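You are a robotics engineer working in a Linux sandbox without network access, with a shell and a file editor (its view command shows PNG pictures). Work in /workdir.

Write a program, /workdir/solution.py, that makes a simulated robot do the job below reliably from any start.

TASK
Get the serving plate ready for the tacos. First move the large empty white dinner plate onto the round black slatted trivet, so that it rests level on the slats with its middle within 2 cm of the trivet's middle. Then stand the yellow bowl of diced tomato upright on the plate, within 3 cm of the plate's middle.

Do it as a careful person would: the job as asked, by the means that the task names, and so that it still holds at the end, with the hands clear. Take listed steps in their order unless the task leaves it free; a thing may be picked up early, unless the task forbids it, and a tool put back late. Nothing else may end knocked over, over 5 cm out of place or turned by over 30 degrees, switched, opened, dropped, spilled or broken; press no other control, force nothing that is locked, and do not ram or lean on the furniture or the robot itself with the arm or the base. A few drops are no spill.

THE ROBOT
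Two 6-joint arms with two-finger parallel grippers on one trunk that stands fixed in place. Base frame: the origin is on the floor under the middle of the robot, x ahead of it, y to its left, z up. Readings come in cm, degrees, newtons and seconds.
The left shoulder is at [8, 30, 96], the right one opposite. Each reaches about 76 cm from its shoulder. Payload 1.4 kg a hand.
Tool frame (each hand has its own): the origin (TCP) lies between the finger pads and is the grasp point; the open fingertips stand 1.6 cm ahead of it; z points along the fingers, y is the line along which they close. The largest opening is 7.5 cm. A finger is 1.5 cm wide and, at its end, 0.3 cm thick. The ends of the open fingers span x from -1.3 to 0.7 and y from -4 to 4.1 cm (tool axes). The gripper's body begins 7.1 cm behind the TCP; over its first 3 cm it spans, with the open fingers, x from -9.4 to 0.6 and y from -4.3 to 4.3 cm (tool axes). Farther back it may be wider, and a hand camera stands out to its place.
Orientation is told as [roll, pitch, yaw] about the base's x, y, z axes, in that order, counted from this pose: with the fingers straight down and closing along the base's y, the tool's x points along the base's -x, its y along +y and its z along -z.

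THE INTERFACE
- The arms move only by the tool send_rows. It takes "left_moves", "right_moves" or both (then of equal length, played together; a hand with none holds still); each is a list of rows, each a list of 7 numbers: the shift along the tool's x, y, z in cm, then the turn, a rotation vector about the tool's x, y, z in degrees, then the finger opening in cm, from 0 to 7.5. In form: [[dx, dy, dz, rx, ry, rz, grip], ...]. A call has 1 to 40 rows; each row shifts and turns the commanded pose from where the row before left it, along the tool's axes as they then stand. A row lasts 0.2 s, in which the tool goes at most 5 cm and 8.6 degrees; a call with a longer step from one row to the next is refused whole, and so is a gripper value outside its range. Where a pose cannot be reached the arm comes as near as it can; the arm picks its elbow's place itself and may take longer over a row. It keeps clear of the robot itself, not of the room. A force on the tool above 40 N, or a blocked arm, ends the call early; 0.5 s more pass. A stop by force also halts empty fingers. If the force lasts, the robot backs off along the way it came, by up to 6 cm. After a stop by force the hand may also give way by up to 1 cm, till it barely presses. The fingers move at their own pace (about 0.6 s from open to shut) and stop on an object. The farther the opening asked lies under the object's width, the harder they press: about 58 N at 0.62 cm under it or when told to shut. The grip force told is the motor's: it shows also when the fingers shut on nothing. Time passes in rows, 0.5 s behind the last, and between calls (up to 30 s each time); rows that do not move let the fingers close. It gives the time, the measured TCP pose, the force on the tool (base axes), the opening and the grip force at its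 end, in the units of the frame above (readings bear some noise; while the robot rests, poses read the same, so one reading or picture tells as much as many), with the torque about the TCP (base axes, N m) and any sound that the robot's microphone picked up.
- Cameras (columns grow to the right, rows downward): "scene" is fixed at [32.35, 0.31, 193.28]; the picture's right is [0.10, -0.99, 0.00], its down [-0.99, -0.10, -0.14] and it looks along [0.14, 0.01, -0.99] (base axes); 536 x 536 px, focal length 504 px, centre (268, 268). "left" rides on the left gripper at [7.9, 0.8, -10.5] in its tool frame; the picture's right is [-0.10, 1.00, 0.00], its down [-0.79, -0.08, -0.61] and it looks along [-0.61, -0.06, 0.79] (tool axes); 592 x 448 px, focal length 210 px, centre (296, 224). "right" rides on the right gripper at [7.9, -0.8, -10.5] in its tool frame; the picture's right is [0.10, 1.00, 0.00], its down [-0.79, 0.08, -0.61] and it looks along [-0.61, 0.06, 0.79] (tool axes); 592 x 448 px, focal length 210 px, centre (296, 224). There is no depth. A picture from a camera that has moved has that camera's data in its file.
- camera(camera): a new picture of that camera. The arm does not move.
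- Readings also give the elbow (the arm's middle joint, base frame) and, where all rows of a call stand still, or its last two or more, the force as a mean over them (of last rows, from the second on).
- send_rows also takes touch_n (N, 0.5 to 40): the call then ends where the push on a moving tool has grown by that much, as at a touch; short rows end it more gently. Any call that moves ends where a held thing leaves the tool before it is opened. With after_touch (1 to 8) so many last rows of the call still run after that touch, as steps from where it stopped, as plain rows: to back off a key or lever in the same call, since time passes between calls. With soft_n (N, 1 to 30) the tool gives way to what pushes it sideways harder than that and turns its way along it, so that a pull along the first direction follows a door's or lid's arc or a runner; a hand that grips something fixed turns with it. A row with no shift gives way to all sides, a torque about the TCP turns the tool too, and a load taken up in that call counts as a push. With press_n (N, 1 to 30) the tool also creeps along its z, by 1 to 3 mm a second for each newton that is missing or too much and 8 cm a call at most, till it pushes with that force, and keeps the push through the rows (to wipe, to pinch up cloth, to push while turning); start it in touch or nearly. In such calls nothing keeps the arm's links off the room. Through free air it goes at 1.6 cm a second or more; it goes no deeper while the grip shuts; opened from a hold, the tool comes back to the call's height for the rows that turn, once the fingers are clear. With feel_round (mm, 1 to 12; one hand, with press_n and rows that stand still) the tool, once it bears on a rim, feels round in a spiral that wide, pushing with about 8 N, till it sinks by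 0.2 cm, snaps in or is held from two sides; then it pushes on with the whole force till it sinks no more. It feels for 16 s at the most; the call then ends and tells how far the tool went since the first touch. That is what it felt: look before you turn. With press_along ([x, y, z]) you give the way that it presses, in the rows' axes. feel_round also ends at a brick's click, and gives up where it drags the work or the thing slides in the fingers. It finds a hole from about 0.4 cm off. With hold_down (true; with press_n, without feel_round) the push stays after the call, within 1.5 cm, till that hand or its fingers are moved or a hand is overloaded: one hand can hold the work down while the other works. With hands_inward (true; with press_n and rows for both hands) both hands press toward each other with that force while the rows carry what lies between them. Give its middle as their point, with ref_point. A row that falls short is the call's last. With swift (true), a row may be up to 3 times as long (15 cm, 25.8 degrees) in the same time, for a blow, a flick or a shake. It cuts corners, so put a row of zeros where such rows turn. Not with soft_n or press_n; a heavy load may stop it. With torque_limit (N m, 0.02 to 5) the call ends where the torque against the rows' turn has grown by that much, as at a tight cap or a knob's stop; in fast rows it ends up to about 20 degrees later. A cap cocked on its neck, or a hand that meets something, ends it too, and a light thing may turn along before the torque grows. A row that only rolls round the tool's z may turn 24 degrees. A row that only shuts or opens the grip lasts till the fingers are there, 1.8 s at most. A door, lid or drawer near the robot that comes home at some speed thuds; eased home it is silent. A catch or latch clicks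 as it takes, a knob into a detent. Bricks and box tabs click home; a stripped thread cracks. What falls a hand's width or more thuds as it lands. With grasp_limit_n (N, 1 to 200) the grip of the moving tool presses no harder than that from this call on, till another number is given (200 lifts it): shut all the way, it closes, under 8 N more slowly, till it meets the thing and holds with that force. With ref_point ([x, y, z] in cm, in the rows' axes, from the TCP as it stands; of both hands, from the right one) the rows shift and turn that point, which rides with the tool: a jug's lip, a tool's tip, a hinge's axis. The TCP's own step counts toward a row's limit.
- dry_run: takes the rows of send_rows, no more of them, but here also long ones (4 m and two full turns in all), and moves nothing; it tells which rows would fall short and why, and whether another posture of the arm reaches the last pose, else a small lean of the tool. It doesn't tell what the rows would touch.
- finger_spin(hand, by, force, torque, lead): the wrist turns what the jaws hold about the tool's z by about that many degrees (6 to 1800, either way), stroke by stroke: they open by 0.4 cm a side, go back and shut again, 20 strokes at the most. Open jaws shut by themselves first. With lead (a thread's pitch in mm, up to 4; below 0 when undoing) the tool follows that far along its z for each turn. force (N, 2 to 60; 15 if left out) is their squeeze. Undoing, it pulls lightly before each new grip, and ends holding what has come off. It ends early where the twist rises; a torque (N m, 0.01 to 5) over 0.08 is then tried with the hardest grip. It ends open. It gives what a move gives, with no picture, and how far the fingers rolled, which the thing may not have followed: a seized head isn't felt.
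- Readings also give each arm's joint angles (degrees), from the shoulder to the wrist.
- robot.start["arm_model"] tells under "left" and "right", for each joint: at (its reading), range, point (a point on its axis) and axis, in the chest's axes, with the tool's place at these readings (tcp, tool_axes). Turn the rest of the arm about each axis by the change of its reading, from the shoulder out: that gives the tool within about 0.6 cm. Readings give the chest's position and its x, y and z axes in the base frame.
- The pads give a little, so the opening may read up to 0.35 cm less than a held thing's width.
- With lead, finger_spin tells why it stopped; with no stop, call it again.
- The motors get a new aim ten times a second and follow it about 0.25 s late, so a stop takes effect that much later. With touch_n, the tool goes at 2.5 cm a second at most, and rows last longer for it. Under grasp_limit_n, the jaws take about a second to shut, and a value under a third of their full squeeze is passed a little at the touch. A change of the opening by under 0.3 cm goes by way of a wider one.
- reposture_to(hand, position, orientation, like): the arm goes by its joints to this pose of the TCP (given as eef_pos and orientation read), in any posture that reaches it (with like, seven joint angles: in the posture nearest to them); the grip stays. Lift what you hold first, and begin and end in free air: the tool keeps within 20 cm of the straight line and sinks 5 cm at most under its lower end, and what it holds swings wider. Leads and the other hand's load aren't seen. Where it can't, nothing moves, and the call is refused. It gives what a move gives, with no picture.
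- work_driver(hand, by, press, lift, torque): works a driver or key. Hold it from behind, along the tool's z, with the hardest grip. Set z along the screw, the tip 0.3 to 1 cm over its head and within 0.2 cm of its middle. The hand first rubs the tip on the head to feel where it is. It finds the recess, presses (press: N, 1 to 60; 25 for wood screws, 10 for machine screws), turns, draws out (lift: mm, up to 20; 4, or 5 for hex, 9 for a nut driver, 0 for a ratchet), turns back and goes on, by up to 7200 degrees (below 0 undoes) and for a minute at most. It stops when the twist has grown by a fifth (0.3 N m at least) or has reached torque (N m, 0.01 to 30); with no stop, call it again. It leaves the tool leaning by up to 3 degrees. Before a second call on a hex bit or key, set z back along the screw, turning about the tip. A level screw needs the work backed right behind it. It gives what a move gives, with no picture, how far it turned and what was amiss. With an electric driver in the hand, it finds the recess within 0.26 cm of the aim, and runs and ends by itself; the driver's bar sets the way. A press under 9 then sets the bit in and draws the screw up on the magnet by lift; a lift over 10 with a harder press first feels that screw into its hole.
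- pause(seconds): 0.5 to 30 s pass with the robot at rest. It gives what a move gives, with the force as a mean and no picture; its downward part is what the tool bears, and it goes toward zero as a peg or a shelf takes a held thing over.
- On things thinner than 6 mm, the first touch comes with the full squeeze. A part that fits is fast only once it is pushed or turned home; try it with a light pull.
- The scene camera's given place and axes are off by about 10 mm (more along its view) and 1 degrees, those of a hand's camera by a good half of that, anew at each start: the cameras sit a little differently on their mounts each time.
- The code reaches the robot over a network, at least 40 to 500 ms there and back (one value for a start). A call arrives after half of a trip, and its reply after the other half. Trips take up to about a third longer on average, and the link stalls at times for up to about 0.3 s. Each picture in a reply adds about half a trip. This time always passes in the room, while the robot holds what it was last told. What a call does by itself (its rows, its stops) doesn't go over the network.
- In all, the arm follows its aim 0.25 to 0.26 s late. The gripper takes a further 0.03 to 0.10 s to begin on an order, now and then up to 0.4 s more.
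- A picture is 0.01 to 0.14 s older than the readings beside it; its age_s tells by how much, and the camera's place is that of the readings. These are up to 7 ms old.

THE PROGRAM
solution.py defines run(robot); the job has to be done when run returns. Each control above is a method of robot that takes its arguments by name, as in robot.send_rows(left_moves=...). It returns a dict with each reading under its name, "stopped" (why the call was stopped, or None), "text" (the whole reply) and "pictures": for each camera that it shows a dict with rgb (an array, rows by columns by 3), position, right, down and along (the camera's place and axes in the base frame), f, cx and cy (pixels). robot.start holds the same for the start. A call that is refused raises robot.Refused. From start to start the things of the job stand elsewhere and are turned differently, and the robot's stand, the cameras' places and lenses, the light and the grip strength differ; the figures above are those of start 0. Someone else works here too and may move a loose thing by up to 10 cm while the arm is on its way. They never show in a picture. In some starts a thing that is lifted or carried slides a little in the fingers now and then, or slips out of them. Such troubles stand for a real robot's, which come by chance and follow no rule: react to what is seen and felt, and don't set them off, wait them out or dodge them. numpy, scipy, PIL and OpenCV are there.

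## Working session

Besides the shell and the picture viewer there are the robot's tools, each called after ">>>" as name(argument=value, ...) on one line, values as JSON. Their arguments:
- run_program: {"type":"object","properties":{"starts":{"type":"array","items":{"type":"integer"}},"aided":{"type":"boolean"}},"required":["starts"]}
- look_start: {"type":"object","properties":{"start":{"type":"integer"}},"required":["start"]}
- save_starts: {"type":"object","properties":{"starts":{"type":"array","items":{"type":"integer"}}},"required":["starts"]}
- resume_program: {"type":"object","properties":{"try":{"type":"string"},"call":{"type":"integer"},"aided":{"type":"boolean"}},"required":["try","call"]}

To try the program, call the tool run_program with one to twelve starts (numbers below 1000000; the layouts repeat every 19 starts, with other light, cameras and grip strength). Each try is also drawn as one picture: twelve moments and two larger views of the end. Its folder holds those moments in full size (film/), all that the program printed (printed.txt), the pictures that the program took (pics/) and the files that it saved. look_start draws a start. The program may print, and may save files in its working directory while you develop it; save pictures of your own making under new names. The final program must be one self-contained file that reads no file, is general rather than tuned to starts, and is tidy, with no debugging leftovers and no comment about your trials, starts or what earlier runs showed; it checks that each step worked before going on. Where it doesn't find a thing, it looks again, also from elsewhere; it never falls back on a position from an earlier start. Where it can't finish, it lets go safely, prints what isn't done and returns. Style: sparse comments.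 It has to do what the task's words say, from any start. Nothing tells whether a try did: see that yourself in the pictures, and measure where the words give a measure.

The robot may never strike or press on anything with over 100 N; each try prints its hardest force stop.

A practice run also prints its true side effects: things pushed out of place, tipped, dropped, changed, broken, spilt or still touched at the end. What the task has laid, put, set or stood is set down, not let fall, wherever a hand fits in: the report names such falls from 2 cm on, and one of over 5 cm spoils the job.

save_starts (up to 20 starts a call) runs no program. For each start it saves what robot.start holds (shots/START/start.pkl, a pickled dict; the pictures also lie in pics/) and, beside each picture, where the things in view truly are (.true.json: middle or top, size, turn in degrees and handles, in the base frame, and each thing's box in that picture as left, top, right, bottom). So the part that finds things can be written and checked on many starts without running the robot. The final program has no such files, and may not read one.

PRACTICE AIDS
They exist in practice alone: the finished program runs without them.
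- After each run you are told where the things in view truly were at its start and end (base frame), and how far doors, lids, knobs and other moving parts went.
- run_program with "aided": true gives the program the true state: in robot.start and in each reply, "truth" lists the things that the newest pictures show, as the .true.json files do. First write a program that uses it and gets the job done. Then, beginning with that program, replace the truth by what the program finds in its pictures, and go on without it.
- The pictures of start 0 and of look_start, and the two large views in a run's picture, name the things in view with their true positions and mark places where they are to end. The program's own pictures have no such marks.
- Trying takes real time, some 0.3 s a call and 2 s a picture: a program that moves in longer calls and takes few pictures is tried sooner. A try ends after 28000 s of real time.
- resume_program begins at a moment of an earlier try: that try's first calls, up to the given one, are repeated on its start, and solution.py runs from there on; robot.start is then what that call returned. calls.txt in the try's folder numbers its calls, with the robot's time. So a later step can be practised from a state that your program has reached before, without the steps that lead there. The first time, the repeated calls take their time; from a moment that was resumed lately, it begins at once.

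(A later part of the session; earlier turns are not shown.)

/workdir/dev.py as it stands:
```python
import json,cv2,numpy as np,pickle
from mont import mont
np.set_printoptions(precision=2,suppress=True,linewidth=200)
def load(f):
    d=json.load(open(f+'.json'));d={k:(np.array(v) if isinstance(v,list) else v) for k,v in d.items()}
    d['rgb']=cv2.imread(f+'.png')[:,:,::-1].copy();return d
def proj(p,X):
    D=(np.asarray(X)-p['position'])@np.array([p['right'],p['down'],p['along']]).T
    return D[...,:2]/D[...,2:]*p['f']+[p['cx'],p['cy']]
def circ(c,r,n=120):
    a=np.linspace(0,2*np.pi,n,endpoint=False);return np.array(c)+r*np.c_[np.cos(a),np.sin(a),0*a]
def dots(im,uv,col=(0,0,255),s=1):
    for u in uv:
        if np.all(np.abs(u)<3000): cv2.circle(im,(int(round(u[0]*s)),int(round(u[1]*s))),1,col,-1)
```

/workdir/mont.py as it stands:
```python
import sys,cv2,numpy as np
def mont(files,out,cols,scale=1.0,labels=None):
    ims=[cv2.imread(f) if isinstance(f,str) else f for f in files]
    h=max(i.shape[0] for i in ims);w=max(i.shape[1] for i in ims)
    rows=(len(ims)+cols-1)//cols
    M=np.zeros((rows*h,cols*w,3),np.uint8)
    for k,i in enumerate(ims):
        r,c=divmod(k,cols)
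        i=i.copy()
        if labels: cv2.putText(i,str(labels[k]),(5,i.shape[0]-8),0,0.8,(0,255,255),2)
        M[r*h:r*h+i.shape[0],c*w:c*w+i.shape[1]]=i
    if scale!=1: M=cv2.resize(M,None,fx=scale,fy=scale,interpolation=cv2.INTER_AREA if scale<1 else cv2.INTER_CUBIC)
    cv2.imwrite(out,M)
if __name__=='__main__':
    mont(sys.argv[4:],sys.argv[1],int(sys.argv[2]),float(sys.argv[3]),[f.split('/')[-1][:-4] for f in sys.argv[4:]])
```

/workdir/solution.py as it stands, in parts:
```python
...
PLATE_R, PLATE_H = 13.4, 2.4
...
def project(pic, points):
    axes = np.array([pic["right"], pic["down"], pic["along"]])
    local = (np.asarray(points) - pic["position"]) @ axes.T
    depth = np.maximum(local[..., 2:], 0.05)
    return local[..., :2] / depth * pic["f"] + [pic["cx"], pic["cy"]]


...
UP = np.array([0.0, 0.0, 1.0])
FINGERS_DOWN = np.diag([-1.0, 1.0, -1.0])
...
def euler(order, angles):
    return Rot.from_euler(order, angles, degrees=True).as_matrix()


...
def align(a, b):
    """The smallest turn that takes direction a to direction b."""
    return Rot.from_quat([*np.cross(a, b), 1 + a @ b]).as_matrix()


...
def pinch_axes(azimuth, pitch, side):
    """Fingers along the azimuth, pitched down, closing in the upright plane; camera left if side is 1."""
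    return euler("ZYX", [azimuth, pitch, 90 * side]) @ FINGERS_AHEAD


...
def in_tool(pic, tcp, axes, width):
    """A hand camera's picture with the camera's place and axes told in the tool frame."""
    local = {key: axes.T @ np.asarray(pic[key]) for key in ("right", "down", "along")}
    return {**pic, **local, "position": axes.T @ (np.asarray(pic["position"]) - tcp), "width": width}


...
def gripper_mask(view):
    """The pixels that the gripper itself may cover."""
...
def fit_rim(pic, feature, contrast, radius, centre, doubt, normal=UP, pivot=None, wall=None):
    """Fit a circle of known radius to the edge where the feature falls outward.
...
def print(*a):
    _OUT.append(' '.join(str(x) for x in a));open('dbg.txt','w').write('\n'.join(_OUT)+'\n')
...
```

```bash
cd /workdir; for d in $(ls -d runs/* | tail -1); do echo == $d; tail -n +5 $d/dbg.txt; done
```

```text
== runs/011_start15
v4 share 0.59 skew [2.48 1.97 0.  ] err [-0.53  0.31  1.21] mount [ 0.2   0.22 -0.07] ([53.6, -16.2, 91.2], 0, 5.0)
shut 16.7 [ 42.59 -14.89  94.25] dq [ 0.16 -0.37 -0.2  -0.72 -0.31 -0.09] p 15.9 Fz 2.2 t4 -0.41 sw -47 w 0.34 59.2
([54.1, -16.3, 91.7], 4, 5.0)
up 19.8 [ 42.55 -14.98  96.1 ] dq [-0.09  2.64  1.58  7.68  1.94  1.73] p 6.9 Fz -11.5 t4 1.96 sw -49 w 0.31 59.1
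([54.4, -16.2, 94.1], 2, 6.0) [-0.05 -0.07  0.61]
{'stopped': None, 'text': 'every row is in reach', 'every row is in reach': '', 'pictures': {}} [ 42.85 -14.95 100.57]
right hand would fall short: row 1 (row 1: the arm is stretched; short by 62.2 cm and 0.0 degrees; no clear posture reaches the last pose from here)
go 28.0 [44.15 -7.75 97.36] dq [-0.14  1.67  2.02  7.57  1.24  1.98] p 6.2 Fz -0.9 t4 0.76 sw -47 w 0.26 58.9
([56.6, -8.6, 95.3], 2, 7.0) [ 0.05  0.24 -0.15] [0.39 0.35 4.43] [ 50.5  -68.54 122.77 -44.7  -47.09 -85.6 ]
go 31.8 [45.97 -0.24 97.4 ] dq [-0.05  1.79  2.49  8.21  1.2   1.85] p 6.6 Fz -2.8 t4 1.05 sw -42 w 0.24 58.9
([58.7, 0.6, 95.1], 2, 16.0) [ 0.13  0.24 -0.19] [0.46 0.36 5.44] [ 53.52 -61.09 109.79 -39.45 -42.07 -86.62]
go 35.9 [48.08  7.47 97.54] dq [-0.16  2.05  2.82  8.16  1.14  2.59] p 6.5 Fz -4.3 t4 1.39 sw -38 w 0.24 58.6
([60.6, 9.7, 95.0], 1, 22.0) [ 0.04  0.32 -0.33] [0.34 0.38 6.46] [ 55.85 -51.96  93.   -31.94 -37.68 -87.4 ]
go 39.7 [50.28 15.32 97.85] dq [-0.17  1.97  3.03  9.4   1.1   2.16] p 7.0 Fz -4.0 t4 1.59 sw -32 w 0.24 59.1
([62.5, 18.8, 95.0], 2, 29.0) [ 0.01  0.32 -0.64] [0.22 0.26 7.53] [ 57.34 -41.04  72.15 -22.15 -32.54 -88.26]
```

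```bash
cd /workdir; cat >> dev.py <<'E'
import glob
def runlog(d):
    G=pickle.load(open(d+'/log.pkl','rb'));F=[f[:-4] for f in sorted(glob.glob(d+'/pics/*.png')) if '/000_' not in f]
    for e,f in zip(G,F): e['file']=f;assert f.endswith(e['cam'])
    return G
E
cat > t6.py <<'E'
from dev import *
from solution import *
from builtins import print
o=[]
for d,m,k in [('011_start15',[.2,.22,-.07],5),('010_start0',[1.16,.31,-.9],5),('009_start4',[.85,-.36,-.78],5),('009_start1',[-.08,.43,.31],5)]:
  for e in runlog('runs/'+d)[k:k+6]:
    r=e['read'];t=np.array(r['right_eef_pos']);A=euler('xyz',r['right_orientation'])@FINGERS_DOWN
    p=load(e['file']);p['position']=p['position']+A@m;p['hidden']=gripper_mask(in_tool(p,t,A,r['right_grip_width']))
    F=A@pinch_axes(0,13,-1).T
    rim=fit_rim(p,whiteness,.4,PLATE_R,t+F@[10.8,0,.4],(1.2,.3,3),F@UP,t)
    F2=align(F@UP,rim.normal)@F
    print(d,F2.T@(rim.centre-t),np.degrees(F.T@rim.normal)[:2],'%.2f'%rim.share,r['right_grip_width'],'true',F.T@(np.array(e['truth']['dinner plate']['centre'])-t))
    im=p['rgb'][:,:,::-1].copy();dots(im,project(p,rim.centre+circ((0,0,0),13.4,60)@align(UP,rim.normal).T));o.append(cv2.rotate(im,0)[140:440])
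mont([o[i] for i in(0,4,5,7,13,19)],'a.png',3,1)
E
python3 t6.py
```

```text
011_start15 [10.77 -0.25  0.47] [-1.25  0.4 ] 0.46 0.34 true [11.7  -0.4  -1.97]
011_start15 [11.08 -0.08  0.52] [3.71 0.73] 0.43 0.31 true [11.63 -0.27 -3.27]
011_start15 [10.87 -0.83  0.41] [4.25 1.82] 0.41 0.26 true [12.05 -1.43 -3.56]
011_start15 [11.08 -0.82  0.44] [4.21 1.6 ] 0.40 0.24 true [12.31 -1.58 -3.76]
011_start15 [11.26 -0.7   0.46] [4.21 1.54] 0.39 0.24 true [12.23 -1.66 -3.99]
011_start15 [11.31 -0.81  0.43] [4.14 1.69] 0.41 0.24 true [12.18 -1.84 -4.22]
010_start0 [10.74  0.01  0.39] [-0.99 -0.25] 0.51 0.32 true [10.22 -0.28  0.39]
010_start0 [11.14 -0.25  0.45] [4.37 0.16] 0.43 0.32 true [10.13 -0.5  -0.65]
010_start0 [11.23 -0.13  0.48] [4.29 0.07] 0.48 0.32 true [10.25 -0.6  -0.62]
010_start0 [11.13 -0.11  0.44] [4.36 0.21] 0.46 0.32 true [10.19 -0.46 -0.67]
010_start0 [11.24 -0.2   0.46] [4.34 0.12] 0.51 0.32 true [10.12 -0.25 -0.61]
010_start0 [11.07 -0.37  0.47] [4.51 0.12] 0.48 0.32 true [10.19 -0.07 -0.68]
009_start4 [10.52  0.24  0.49] [-4.39  1.21] 0.52 0.47 true [9.94 0.11 1.24]
009_start4 [11.03  0.02  0.6 ] [4.57 1.92] 0.48 0.49 true [ 9.97 -0.39 -0.16]
009_start4 [11.15  0.06  0.58] [4.4  1.97] 0.49 0.49 true [ 9.93 -0.44 -0.27]
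009_start4 [11.17 -0.08  0.59] [4.58 1.84] 0.49 0.49 true [10.03 -0.43 -0.28]
009_start4 [11.18  0.07  0.56] [4.54 2.  ] 0.49 0.49 true [10.01 -0.48 -0.31]
009_start4 [11.16  0.09  0.56] [4.45 1.97] 0.49 0.49 true [ 9.98 -0.43 -0.26]
009_start1 [10.83  0.15  0.35] [-1.96 -0.8 ] 0.46 0.38 true [12.16  0.07 -1.9 ]
009_start1 [11.19 -0.1   0.42] [4.97 0.44] 0.42 0.29 true [12.41 -0.53 -3.91]
009_start1 [11.25 -0.2   0.43] [4.92 0.44] 0.42 0.29 true [12.41 -0.44 -3.86]
009_start1 [11.18 -0.11  0.42] [4.93 0.33] 0.43 0.29 true [12.46 -0.4  -3.77]
009_start1 [11.16 -0.13  0.41] [4.92 0.42] 0.43 0.29 true [12.47 -0.41 -3.77]
009_start1 [11.16 -0.07  0.4 ] [4.92 0.38] 0.43 0.29 true [12.4  -0.4  -3.76]
```

View /workdir/a.png

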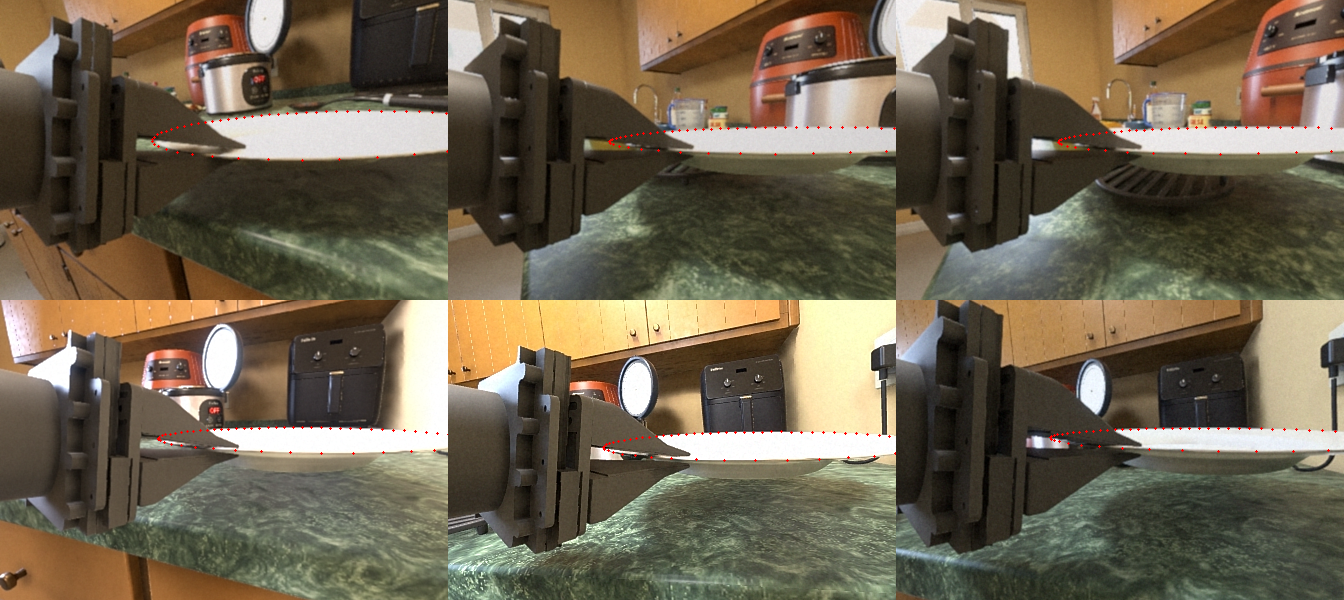

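```bash
cd /workdir && ls && ls -d runs/* | tail -5 && cat vis.py chain.py
```

```text
a.png
arm.py
b.png
c.png
chain.py
dbg.py
dev.py
e1.py
e2.py
e3.py
e4.py
e5.py
e6.py
hand.py
kin.py
m0.png
m12.png
m18.png
m6.png
mont.py
mot.py
pics
runs
shots
solution.py
start0
t1.py
t2.py
t3.py
t4.py
t5.py
t6.py
vis.py
runs/009_start6
runs/009_start9
runs/010_start0
runs/010_start15
runs/011_start15
from collections import namedtuple

import cv2
import numpy as np
from scipy import ndimage, optimize
from scipy.spatial.transform import Rotation as Rot

COUNTER = 90.0
PLATE_R, PLATE_H = 13.4, 2.4
TRIVET_R, TRIVET_H = 7.65, 1.5
BOWL_R, BOWL_H = 5.72, 5.05
CELL = 0.2
GRID_X, GRID_Y = np.arange(15, 95, CELL), np.arange(-72, 72, CELL)


def project(pic, points):
    axes = np.array([pic["right"], pic["down"], pic["along"]])
    local = (np.asarray(points) - pic["position"]) @ axes.T
    depth = np.maximum(local[..., 2:], 0.05)
    return local[..., :2] / depth * pic["f"] + [pic["cx"], pic["cy"]]


def top_view(pic, height):
    """The picture as it would look from straight above, on a plane over the counter."""
    x, y = np.meshgrid(GRID_X, GRID_Y, indexing="ij")
    uv = project(pic, np.dstack([x, y, np.full_like(x, COUNTER + height)])).astype(np.float32)
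    rgb = np.asarray(pic["rgb"], np.float32)
    return cv2.remap(rgb, uv[..., 0], uv[..., 1], cv2.INTER_LINEAR, borderMode=cv2.BORDER_REPLICATE)


def whiteness(rgb):
    return rgb.min(-1) / 160


def greyness(rgb):
    return (rgb[..., 0] + rgb[..., 2] - 2 * rgb[..., 1]) / (rgb.sum(-1) + 30)


def yellowness(rgb):
    return (np.minimum(rgb[..., 0], 1.15 * rgb[..., 1]) - rgb[..., 2]) / (rgb.max(-1) + 40)


def redness(rgb):
    return (rgb[..., 0] - 2 * rgb[..., 1:].max(-1)) / (rgb[..., 0] + 20)


def kernel_grid(radius):
    n = int(radius / CELL) + 5
    x, y = np.mgrid[-n:n + 1, -n:n + 1] * CELL
    return x, y, np.hypot(x, y) + 1e-6


def ring_score(feature, radius, soft, width=0.25):
    """Per cell, the share of a circle around it across which the feature falls outward."""
    smooth = cv2.GaussianBlur(feature, (0, 0), 1.2)
    gx, gy = np.gradient(smooth)
    norm = np.hypot(gx, gy) + soft
    x, y, r = kernel_grid(radius)
    ring = np.exp(-0.5 * ((r - radius) / width) ** 2)
    ring /= ring.sum()
    return -cv2.filter2D(gx / norm, -1, ring * x / r) - cv2.filter2D(gy / norm, -1, ring * y / r)


def band_mean(feature, inner, outer):
    r = kernel_grid(outer)[2]
    band = ((r >= inner) & (r <= outer)).astype(np.float32)
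    return cv2.filter2D(feature.astype(np.float32), -1, band / band.sum())


def peak(score):
    i, j = np.unravel_index(np.argmax(score), score.shape)
    return np.array([GRID_X[i], GRID_Y[j]]), float(score[i, j])
UP = np.array([0.0, 0.0, 1.0])
FINGERS_DOWN = np.diag([-1.0, 1.0, -1.0])
FINGERS_AHEAD = np.array([[0.0, 0.0, 1.0], [0.0, 1.0, 0.0], [-1.0, 0.0, 0.0]])
STIFFNESS = np.array([80, 80, 80, 10, 10, 10])


def euler(order, angles):
    return Rot.from_euler(order, angles, degrees=True).as_matrix()


def turn(vector):
    return Rot.from_rotvec(vector, degrees=True).as_matrix()


def turn_of(matrix):
    return Rot.from_matrix(matrix).as_rotvec(degrees=True)


def align(a, b):
    """The smallest turn that takes direction a to direction b."""
    return Rot.from_quat([*np.cross(a, b), 1 + a @ b]).as_matrix()


def heading(azimuth):
    return np.array([np.cos(np.radians(azimuth)), np.sin(np.radians(azimuth)), 0.0])


def azimuth_of(vector):
    return float(np.degrees(np.arctan2(vector[1], vector[0])))


def above(place, height):
    return np.array([place[0], place[1], COUNTER + height])


def pinch_axes(azimuth, pitch, side):
    """Fingers along the azimuth, pitched down, closing in the upright plane; camera left if side is 1."""
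    return euler("ZYX", [azimuth, pitch, 90 * side]) @ FINGERS_AHEAD


class Chain:
    """Closed-form model of one arm. Angles: base, shoulder, elbow, wrist pitch, swing, roll."""

    def __init__(self, model, chest):
        point = np.array(model["point"]) + chest
        tcp, axes = np.array(model["tcp"]) + chest, turn(turn_of(np.array(model["tool_axes"]).T))
        hub = point[6] + axes[:, 2] * ((point[5] - point[6]) @ axes[:, 2])
        self.base = np.array([*point[0][:2], point[1][2]])
        self.offset = np.linalg.norm(point[1] - self.base)
        self.hub = axes.T @ (hub - tcp)
        self.links = np.linalg.norm(np.diff([point[1], point[3], point[4], hub], axis=0), axis=1)
        self.range = np.array(model["range"])[[0, 1, 3, 4, 5, 6]]
        self.range[0] = -120, 120
        self.range[4] -= 90
        self.range[1:4] += (self.angles(tcp, axes)[1:4] - np.array(model["at"])[[1, 3, 4]])[:, None]

    def angles(self, tcp, axes):
        hub = tcp + axes @ self.hub - self.base
        yaw = azimuth_of(hub)
        local = euler("Z", -yaw) @ axes @ FINGERS_AHEAD.T
        pitch, swing = np.arctan2(-local[2, 0], local[0, 0]), np.arcsin(np.clip(local[1, 0], -1, 1))
        roll = np.arctan2(-local[1, 2], local[1, 1])
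        upper, fore, last = self.links
        out = np.hypot(*hub[:2]) - self.offset - last * np.cos(pitch)
        down = -hub[2] - last * np.sin(pitch)
        bend = np.arccos(np.clip((out ** 2 + down ** 2 - upper ** 2 - fore ** 2) / (2 * upper * fore), -1, 1))
        lean = np.arctan2(down, out) - np.arctan2(fore * np.sin(bend), upper + fore * np.cos(bend))
        return np.array([yaw, *np.degrees([lean, bend, pitch - lean - bend, swing, roll])])

    def joints(self, angles):
        """Shoulder, elbow, wrist and hub."""
        slopes = np.radians(np.cumsum(angles[1:4]))
        out = self.offset + np.r_[0, np.cumsum(self.links * np.cos(slopes))]
        down = np.r_[0, np.cumsum(self.links * np.sin(slopes))]
        return self.base + np.outer(out, heading(angles[0])) - np.outer(down, UP)

    def pose(self, angles):
        axes = euler("Z", angles[0]) @ euler("YZX", [sum(angles[1:4]), *angles[4:]]) @ FINGERS_AHEAD
        return self.joints(angles)[3] - axes @ self.hub, axes

    def margin(self, angles):
        """Degrees left to the nearest joint limit; a stretched elbow counts as one."""
        return min(np.min(angles - self.range[:, 0]), np.min(self.range[:, 1] - angles), (angles[2] - 14) / 2)

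    def sag(self, angles, weight, centre):
        """How far each joint gives under a weight (N) whose centre is told in tool axes."""
        def height(a):
            tcp, axes = self.pose(a)
            return (tcp + axes @ centre)[2] / 100

        lever = np.degrees([height(angles - d) - height(angles + d) for d in np.eye(6) / 2])
        return np.degrees(weight * lever / STIFFNESS)
```

```bash
cd /workdir && cat hand.py arm.py dbg.py
```

```text
# One finger's outline as the hand camera sees it (tool axes; y counts outward from the pad).
FINGER = np.array([[-3.82, 0.16, -2.2], [-0.62, 0.04, 1.5], [0.45, 0.05, 1.77], [0.43, 0.28, 1.77],
                   [0.48, 0.75, -0.95], [0.55, 2.12, -4.37]])


def sample(image, uv):
    uv = np.asarray(uv, np.float32) - 0.5
    return cv2.remap(image, uv[..., 0], uv[..., 1], cv2.INTER_LINEAR, borderMode=cv2.BORDER_REPLICATE)


def in_tool(pic, tcp, axes, width):
    """A hand camera's picture with the camera's place and axes told in the tool frame."""
    local = {key: axes.T @ np.asarray(pic[key]) for key in ("right", "down", "along")}
    return {**pic, **local, "position": axes.T @ (np.asarray(pic["position"]) - tcp), "width": width}


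def finger_outline(width, sign):
    return (FINGER + [0, width / 2, 0]) * [1, sign, 1]


def normals_of(uv, ahead):
    along = ahead - uv
    return along[:, ::-1] * [1, -1] / (np.linalg.norm(along, axis=1, keepdims=True) + 1e-9)


def outline_match(view, shifts):
    """How well the fingers' outline lies on edges, for each shift of the camera."""
    points, ahead = [], []
    for sign in (-1, 1):
        outline = finger_outline(view["width"], sign)
        for a, b, count in zip(outline, outline[1:], (14, 2, 2, 7, 12)):
            parts = (np.arange(count)[:, None] + 0.5) / count
            points += list(a + parts * (b - a))
            ahead += list(a + (parts + 0.01) * (b - a))
    normals = normals_of(project(view, points), project(view, ahead))
    smooth = cv2.GaussianBlur(np.log(np.asarray(view["rgb"], np.float32) + 25), (0, 0), 1.1)
    smooth = 2 * smooth - smooth.mean(-1, keepdims=True)
    gv, gu = np.gradient(smooth, axis=(0, 1))
    uv = project(view, np.array(points) - shifts[:, None])
    gu, gv = sample(gu, uv), sample(gv, uv)
    across = np.linalg.norm(gu * normals[:, :1] + gv * normals[:, 1:], axis=-1)
    along = np.linalg.norm(gu * normals[:, 1:] - gv * normals[:, :1], axis=-1)
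    return ((across - along) / (across + along + 0.1)).mean(1)


def mount_shift(views):
    """Where the hand camera really sits, from where the fingers show in its pictures."""
    axes = np.array([views[0][key] for key in ("right", "down", "along")])
    best = np.zeros(3)
    for step, count in ((0.14, 11), (0.04, 4)):
        grid = np.mgrid[-count:count + 1, -count:count + 1, -count:count + 1].reshape(3, -1).T
        shifts = best + grid * [step, step, 2 * step] @ axes
        score = np.mean([outline_match(view, shifts) for view in views], axis=0)
        best = shifts[np.argmax(score)]
    return best, float(score.max())


def gripper_mask(view):
    """The pixels that the gripper itself may cover."""
    def box(xs, ys, zs):
        return [[x, y, z] for x in xs for y in ys for z in zs]

    half = view["width"] / 2
    parts = [box((-9.4, 0.7), (-4.4, 4.4), (-6.6, -10)), box((-7.5, -1.2), (-3.1, 3.1), (-10, -13.5))]
    for sign in (-1, 1):
        root = box((-7.5, 0.6), (sign * half, sign * (half + 2.2)), (-6.6,))
        parts.append([*finger_outline(view["width"], sign), *root])
    mask = np.zeros(view["rgb"].shape[:2], np.uint8)
    for part in parts:
        corners = np.clip(project(view, part), -3000, 3000).astype(np.int32)
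        cv2.fillConvexPoly(mask, cv2.convexHull(corners), 1)
    return cv2.dilate(mask, np.ones((9, 9), np.uint8))


Rim = namedtuple("Rim", "centre normal share")


def fit_rim(pic, feature, contrast, radius, centre, doubt, normal=UP, pivot=None, wall=None):
    """Fit a circle of known radius to the edge where the feature falls outward.

    doubt: how far it may lie off sideways, in height (cm) and in tilt about the pivot (degrees).
    wall: the slope of a wall under the rim; where that wall shows, the rim is no outline.
    share in the result: how much of the circle was seen on such an edge.
    """
    image = feature(np.asarray(pic["rgb"], np.float32))
    free = 1 - pic.get("hidden", np.zeros(image.shape)).astype(np.float32)
    free[:3], free[-3:], free[:, :3], free[:, -3:] = 0, 0, 0, 0
    pivot = centre if pivot is None else pivot
    scale = np.array(doubt)[[0, 0, 1, 2, 2]]
    spokes = np.array([heading(a) for a in range(0, 360, 4)]) @ align(UP, normal).T
    ring = centre - pivot + radius * spokes

    def tilts(guesses):
        return turn(guesses[:, [3, 4, 4]] * [scale[3], scale[4], 0])

    def outline(guesses):
        points = ring @ tilts(guesses).transpose(0, 2, 1) + pivot + (guesses[:, :3] * scale[:3])[:, None]
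        uv = project(pic, points)
        outward = (np.roll(uv, -1, 1) - np.roll(uv, 1, 1))[..., ::-1] * [1, -1]
        outward *= np.sign(np.sum(outward * (uv - np.roll(uv, len(ring) // 2, 1)), -1, keepdims=True))
        outward /= np.linalg.norm(outward, axis=-1, keepdims=True) + 1e-9
        shown = sample(free, uv) > 0.99
        if wall is not None:
            shown &= np.sum((pic["position"] - points) * (spokes - wall * normal), -1) < 0
        return uv, outward, shown

    rng = np.random.default_rng(0)
    pixels = pic["f"] / np.linalg.norm(centre - pic["position"])
    guesses, jitter = rng.normal(size=(3000, 5)), np.eye(5)
    for reach in np.geomspace(np.clip(0.5 * doubt[0] * pixels, 4, 0.3 * radius * pixels), 2, 7):
        smooth = cv2.GaussianBlur(image, (0, 0), reach / 2)
        uv, outward, shown = outline(guesses)
        fall = (sample(smooth, uv - reach * outward) - sample(smooth, uv + reach * outward)) / contrast
        score = np.mean(shown * fall / (1 + np.abs(fall)), 1) - 0.003 * np.sum(guesses ** 2, 1)
        elite = guesses[np.argsort(-score)[:25]]
        jitter = 0.4 * np.cov(elite.T) + 0.1 * jitter
        guesses = np.vstack([elite, np.repeat(elite, 40, 0) + rng.multivariate_normal(np.zeros(5), jitter, 1000)])

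    best, smooth = elite[0], cv2.GaussianBlur(image, (0, 0), 0.7)
    for reach in (6, 4, 3):
        uv, outward, shown = (part[0] for part in outline(best[None]))
        steps = np.arange(-reach, reach + 0.01, 0.25)
        line = uv[:, None] + steps[:, None] * outward[:, None]
        fall = sample(smooth, line - outward[:, None]) - sample(smooth, line + outward[:, None])
        edge = line[np.arange(len(uv)), fall.argmax(1)]
        found = shown & (fall.max(1) > 0.25 * contrast)

        def misses(guess):
            return np.sum((outline(guess[None])[0][0] - edge) * outward, 1)[found]

        best = optimize.least_squares(lambda g: np.r_[np.tanh(misses(g) / 1.5), g], best, diff_step=1e-4).x
    tilt = tilts(best[None])[0]
    share = np.sum(np.abs(misses(best)) < 0.9 + 0.06 * pixels) / len(ring)
    return Rim(pivot + tilt @ (centre - pivot) + best[:3] * scale[:3], tilt @ normal, share)
class Stopped(Exception):
    """A move ended early."""


class Arm:
    def __init__(self, robot, name):
        self.robot, self.name = robot, name
        self.outward = 1 if name == "left" else -1
        self.chain = Chain(robot.start["arm_model"][name], np.array(robot.start["chest position"]))
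        self.read(robot.start)
        self.aim = self.tcp, self.axes
        self.grip = min(self.width, 7.5)
        self.views = [in_tool(robot.start["pictures"][name], self.tcp, self.axes, self.width)]
        self.mount = np.zeros(3)
        self.skew = np.eye(3)

    def read(self, reply):
        self.reply = reply
        self.tcp = np.array(reply[self.name + "_eef_pos"])
        self.axes = euler("xyz", reply[self.name + "_orientation"]) @ FINGERS_DOWN
        self.width = reply[self.name + "_grip_width"]

    def follow(self, path, step=3.0, swing=7.0, dwell=0, **options):
        """Go through (tcp, axes[, grip]) poses on straight lines."""
        rows = []
        for tcp, axes, *grip in path:
            shift, spin = tcp - self.aim[0], turn_of(self.aim[1].T @ axes)
            count = int(max(np.linalg.norm(shift) / step, np.linalg.norm(spin) / swing)) + 1
            grips = np.linspace(self.grip, grip[0] if grip else self.grip, count + 1)[1:]
            for i in range(count):
                local = (self.aim[1] @ turn(spin * i / count)).T @ shift / count
                rows.append([float(v) for v in (*local, *spin / count, grips[i])])
            self.aim, self.grip = (tcp, axes), float(grips[-1])
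        rows += [[0.0] * 6 + [self.grip]] * dwell
        for first in range(0, len(rows), 40):
            reply = self.robot.send_rows(**{self.name + "_moves": rows[first:first + 40]}, **options)
            self.read(reply)
            if reply["stopped"]:
                self.aim = self.tcp, self.axes
                raise Stopped(reply["stopped"])

    def sweep(self, tcp, axes, grip):
        """Go to a pose by the joints, which keeps large turns within their ranges."""
        begin, end = self.chain.angles(*self.aim), self.chain.angles(tcp, axes)
        count = int(np.abs(end - begin).max() / 5) + 1
        floor = min(self.aim[0][2], tcp[2])
        path = [self.chain.pose(angles) for angles in np.linspace(begin, end, count + 1)[1:]]
        self.follow([(np.array([*p[:2], max(p[2], floor)]), a, grip) for p, a in path], step=4.5, swing=8.4)

    def look(self):
        """A hand camera picture, with the mount's error taken out and the gripper masked."""
        pic = self.robot.camera(camera=self.name)["pictures"][self.name]
        view = in_tool(pic, self.tcp, self.axes, self.width)
        if len(self.views) < 4 and self.width > 2:
            self.views.append(view)
            shift, score = mount_shift(self.views)
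            self.mount = shift if score > 0.25 else self.mount
        hidden = gripper_mask({**view, "position": view["position"] + self.mount})
        return {**pic, "position": pic["position"] + self.axes @ self.mount, "hidden": hidden}
import pickle
np.set_printoptions(precision=2,suppress=True,linewidth=200)
LOG=[];TR={}
_print=print
_OUT=[]
def print(*a):
    _OUT.append(' '.join(str(x) for x in a));open('dbg.txt','w').write('\n'.join(_OUT)+'\n')
class Spy:
    def __init__(s,r):
        s._r=r;s.start=r.start;s.Refused=r.Refused;s._note(r.start);s.last=r.start
    def _note(s,r):
        for x in r.get('truth',[]): TR[x['name']]=x
    def __getattr__(s,n):
        def f(**k):
            r=getattr(s._r,n)(**k);s._note(r)
            if 'clock' in r: s.last=r
            if n=='camera':
                LOG.append(dict(cam=k['camera'],truth=dict(TR),read={a:b for a,b in s.last.items() if a not in('pictures',)}))
                pickle.dump(LOG,open('log.pkl','wb'))
            return r
        return f
def tr(n):
    x=TR.get(n);return (x['centre'],x['tilt'],x['yaw']) if x else ''
def st(a,tag=''):
    q=a.chain.angles(a.tcp,a.axes);t4=(np.array(a.reply[a.name+'_wrist_torque'])+np.cross(a.tcp-a.chain.joints(q)[2],a.reply[a.name+'_ft_force'])/100)@heading(q[0]+90)
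    print(tag,a.reply['clock'],a.tcp,'dq',a.chain.angles(a.tcp,a.axes)-a.chain.angles(*a.aim),'p %.1f'%np.degrees(np.arcsin(-a.axes[2,2])),'Fz',a.reply[a.name+'_ft_force'][2],'t4 %.2f sw %.0f'%(t4,q[4]),'w',a.width,a.reply[a.name+'_finger_force'])
def where(n): return np.array(TR[n]['centre'][:2])
```

```bash
cd /workdir && cat e6.py; echo ------; cat e4.py; echo ------; cat dev.py mont.py t1.py t6.py
```

```text
def run(robot):
    robot=Spy(robot);P='dinner plate'
    L,R=Arm(robot,'left'),Arm(robot,'right')
    R.follow([(above(R.tcp,13),R.axes)])
    R.sweep(np.array([30,-25,104.]),pinch_axes(-20,35,-1),3.5)
    pic=robot.camera(camera='scene')['pictures']['scene']
    c=above(peak(ring_score(whiteness(top_view(pic,PLATE_H)),PLATE_R,.04))[0],PLATE_H)
    az=azimuth_of(c-R.chain.base)-22;u=heading(az)
    def see(c,d,tag):
        rim=fit_rim(R.look(),whiteness,.4,PLATE_R,R.tcp+R.skew.T@(c-R.tcp),d,R.skew.T@UP,R.tcp)
        R.skew=align(rim.normal,UP);c=R.tcp+R.skew@(rim.centre-R.tcp)
        print(tag,'share %.2f'%rim.share,'skew',turn_of(R.skew),'err',c-above(where(P),PLATE_H),'mount',R.mount,tr(P))
        return c
    def pose(r,h,p,*g): return (c-r*u+(h-PLATE_H)*UP,R.skew.T@pinch_axes(az,p,-1),*g)
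    R.follow([pose(17,11,32)]);c=see(c,(5,1,4),'v1')
    az=azimuth_of(c-R.chain.base)-22;u=heading(az)
    R.follow([pose(16,7.5,26)]);c=see(c,(4,.7,3),'v2')
    R.follow([pose(15.5,3.4,24)]);c=see(c,(2,.5,1),'v3')
    R.follow([pose(10.4,2.9,22)],step=1);st(R,'in');c=see(c,(1,.5,1),'v4')
    R.follow([pose(10.6,2.5,19,1),pose(10.6,2.5,19,0)],dwell=3,step=.2);st(R,'shut');R.look();print(tr(P))
    trim=np.zeros(6);cog=R.axes.T@(c-R.tcp)
    def ld(p,f=1):
        q=R.chain.angles(*p);return R.chain.pose(q-f*(R.chain.sag(q,6.2,cog)+trim))
    up=pose(10.6,5.5,8.3)
    R.follow([ld(pose(10.6,2.7,11),.8),ld(up)],step=.8,swing=2.5);st(R,'up');R.look();print(tr(P),up[0]-R.tcp)
    r=robot.dry_run(right_moves=[[0,0,0,0,0,0,0]]);print({k:v for k,v in r.items() if k!='truth'},R.aim[0])
    r=robot.dry_run(right_moves=[[0,0,100,0,0,0,0]]);print(r['text'])
    L.follow([(above(L.tcp,13),L.axes)]);L.sweep(np.array([25,50,104.]),pinch_axes(45,50,1),3.5)
    t=above(where('trivet')-[0,2],c[2]-90);c0=c.copy()
    for f,rel in [(.25,22),(.5,21),(.75,20),(1,18),(1,14),(1,10),(1,6),(1,0)]:
        c=c0+f*(t-c0);az=azimuth_of(c-R.chain.base)-rel;u=heading(az);up=pose(10.6,6,8.3)
        R.follow([ld(up)],step=1.5,swing=2.5);st(R,'go');R.look();print(tr(P),up[0]-R.tcp,R.aim[0]-R.tcp,R.chain.angles(*up))
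        R.follow([ld(up)]);R.follow([ld((up[0]+.4*UP,up[1]))])
------
def run(robot):
    note(robot.start)
    L,R=Arm(robot,'left'),Arm(robot,'right')
    for a in (L,R): a.follow([(above(a.tcp,13),a.axes)])
    R.sweep(np.array([36,-40,110.]),pinch_axes(-60,10,-1),7.5)
    R.sweep(np.array([30,-46,115.]),pinch_axes(-75,0,-1),7.5)
    for g in (7.5,5,2.5,0):
        R.follow([(*R.aim,g)],dwell=2);snap(R,'wall')
    R.sweep(np.array([30,-28,104.]),pinch_axes(-25,35,-1),7.5)
    snap(L,'s','scene')
    b=where('tomato bowl');az=azimuth_of(b-L.chain.base[:2]);u=heading(az);A=pinch_axes(az,72,-1)
    L.sweep(above(b,15)-9*u,A,7.5);snap(L,'b1');snap(L,'s','scene')
    b=where('tomato bowl')
    L.follow([(above(b,9)-6.8*u,A,2.6)]);snap(L,'b2')
    b=where('tomato bowl')
    L.follow([(above(b,9)-6.8*u,A,2.6)])
    R.sweep(np.array([62,8,104.]),pinch_axes(50,20,1),7.5)
    R.follow([(np.array([62,8,95.]),pinch_axes(50,5,1),0)])
    L.follow([(above(b,4.6)-5.4*u,A,2.6)],step=1);st(L);snap(L,'b3');snap(R,'side',show='tomato bowl')
    L.follow([(*L.aim,0)],dwell=3);st(L);snap(L,'b4');snap(R,'side',show='tomato bowl')
    for i in range(3):
        L.follow([(L.aim[0]+2*UP,A)],step=1);st(L);snap(R,'side',show='tomato bowl')
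    snap(L,'b5')
    robot.pause(seconds=10);snap(R,'side',show='tomato bowl')
    L.follow([(L.aim[0]-6*UP,A)],step=1);st(L);snap(R,'side',show='tomato bowl')
    L.follow([(*L.aim,2.6)],dwell=3);L.follow([(above(b,9)-6.8*u,A,2.6)]);snap(R,'side',show='tomato bowl')
------
import json,cv2,numpy as np,pickle
from mont import mont
np.set_printoptions(precision=2,suppress=True,linewidth=200)
def load(f):
    d=json.load(open(f+'.json'));d={k:(np.array(v) if isinstance(v,list) else v) for k,v in d.items()}
    d['rgb']=cv2.imread(f+'.png')[:,:,::-1].copy();return d
def proj(p,X):
    D=(np.asarray(X)-p['position'])@np.array([p['right'],p['down'],p['along']]).T
    return D[...,:2]/D[...,2:]*p['f']+[p['cx'],p['cy']]
def circ(c,r,n=120):
    a=np.linspace(0,2*np.pi,n,endpoint=False);return np.array(c)+r*np.c_[np.cos(a),np.sin(a),0*a]
def dots(im,uv,col=(0,0,255),s=1):
    for u in uv:
        if np.all(np.abs(u)<3000): cv2.circle(im,(int(round(u[0]*s)),int(round(u[1]*s))),1,col,-1)
import glob
def runlog(d):
    G=pickle.load(open(d+'/log.pkl','rb'));F=[f[:-4] for f in sorted(glob.glob(d+'/pics/*.png')) if '/000_' not in f]
    for e,f in zip(G,F): e['file']=f;assert f.endswith(e['cam'])
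    return G
import sys,cv2,numpy as np
def mont(files,out,cols,scale=1.0,labels=None):
    ims=[cv2.imread(f) if isinstance(f,str) else f for f in files]
    h=max(i.shape[0] for i in ims);w=max(i.shape[1] for i in ims)
    rows=(len(ims)+cols-1)//cols
    M=np.zeros((rows*h,cols*w,3),np.uint8)
    for k,i in enumerate(ims):
        r,c=divmod(k,cols)
        i=i.copy()
        if labels: cv2.putText(i,str(labels[k]),(5,i.shape[0]-8),0,0.8,(0,255,255),2)
        M[r*h:r*h+i.shape[0],c*w:c*w+i.shape[1]]=i
    if scale!=1: M=cv2.resize(M,None,fx=scale,fy=scale,interpolation=cv2.INTER_AREA if scale<1 else cv2.INTER_CUBIC)
    cv2.imwrite(out,M)
if __name__=='__main__':
    mont(sys.argv[4:],sys.argv[1],int(sys.argv[2]),float(sys.argv[3]),[f.split('/')[-1][:-4] for f in sys.argv[4:]])
from dev import *
from vis import *
import time
def second(sc):
    i,j=np.unravel_index(np.argmax(sc),sc.shape);s=sc.copy();s[max(0,i-15):i+15,max(0,j-15):j+15]=-1;return s.max()
for s in range(59):
    p=load(f'shots/{s}/pics/000_scene');T={x['name']:np.array(x['centre'][:2]) for x in json.load(open(f'shots/{s}/pics/000_scene.true.json'))['things']}
    t=time.time();o=''
    for n,f,r,h,soft in [('dinner plate',whiteness,PLATE_R,PLATE_H,.04),('trivet',greyness,TRIVET_R,1.2,.006),('tomato bowl',yellowness,BOWL_R,BOWL_H,.02)]:
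        F=f(top_view(p,h));sc=ring_score(F,r,soft)
        c,v=peak(sc);o+=' | %5.1f %5.1f %.2f %.2f'%(*(c-T[n]),v,second(sc))
    print(s,o,round(time.time()-t,2))
from dev import *
from solution import *
from builtins import print
o=[]
for d,m,k in [('011_start15',[.2,.22,-.07],5),('010_start0',[1.16,.31,-.9],5),('009_start4',[.85,-.36,-.78],5),('009_start1',[-.08,.43,.31],5)]:
  for e in runlog('runs/'+d)[k:k+6]:
    r=e['read'];t=np.array(r['right_eef_pos']);A=euler('xyz',r['right_orientation'])@FINGERS_DOWN
    p=load(e['file']);p['position']=p['position']+A@m;p['hidden']=gripper_mask(in_tool(p,t,A,r['right_grip_width']))
    F=A@pinch_axes(0,13,-1).T
    rim=fit_rim(p,whiteness,.4,PLATE_R,t+F@[10.8,0,.4],(1.2,.3,3),F@UP,t)
    F2=align(F@UP,rim.normal)@F
    print(d,F2.T@(rim.centre-t),np.degrees(F.T@rim.normal)[:2],'%.2f'%rim.share,r['right_grip_width'],'true',F.T@(np.array(e['truth']['dinner plate']['centre'])-t))
    im=p['rgb'][:,:,::-1].copy();dots(im,project(p,rim.centre+circ((0,0,0),13.4,60)@align(UP,rim.normal).T));o.append(cv2.rotate(im,0)[140:440])
mont([o[i] for i in(0,4,5,7,13,19)],'a.png',3,1)
```

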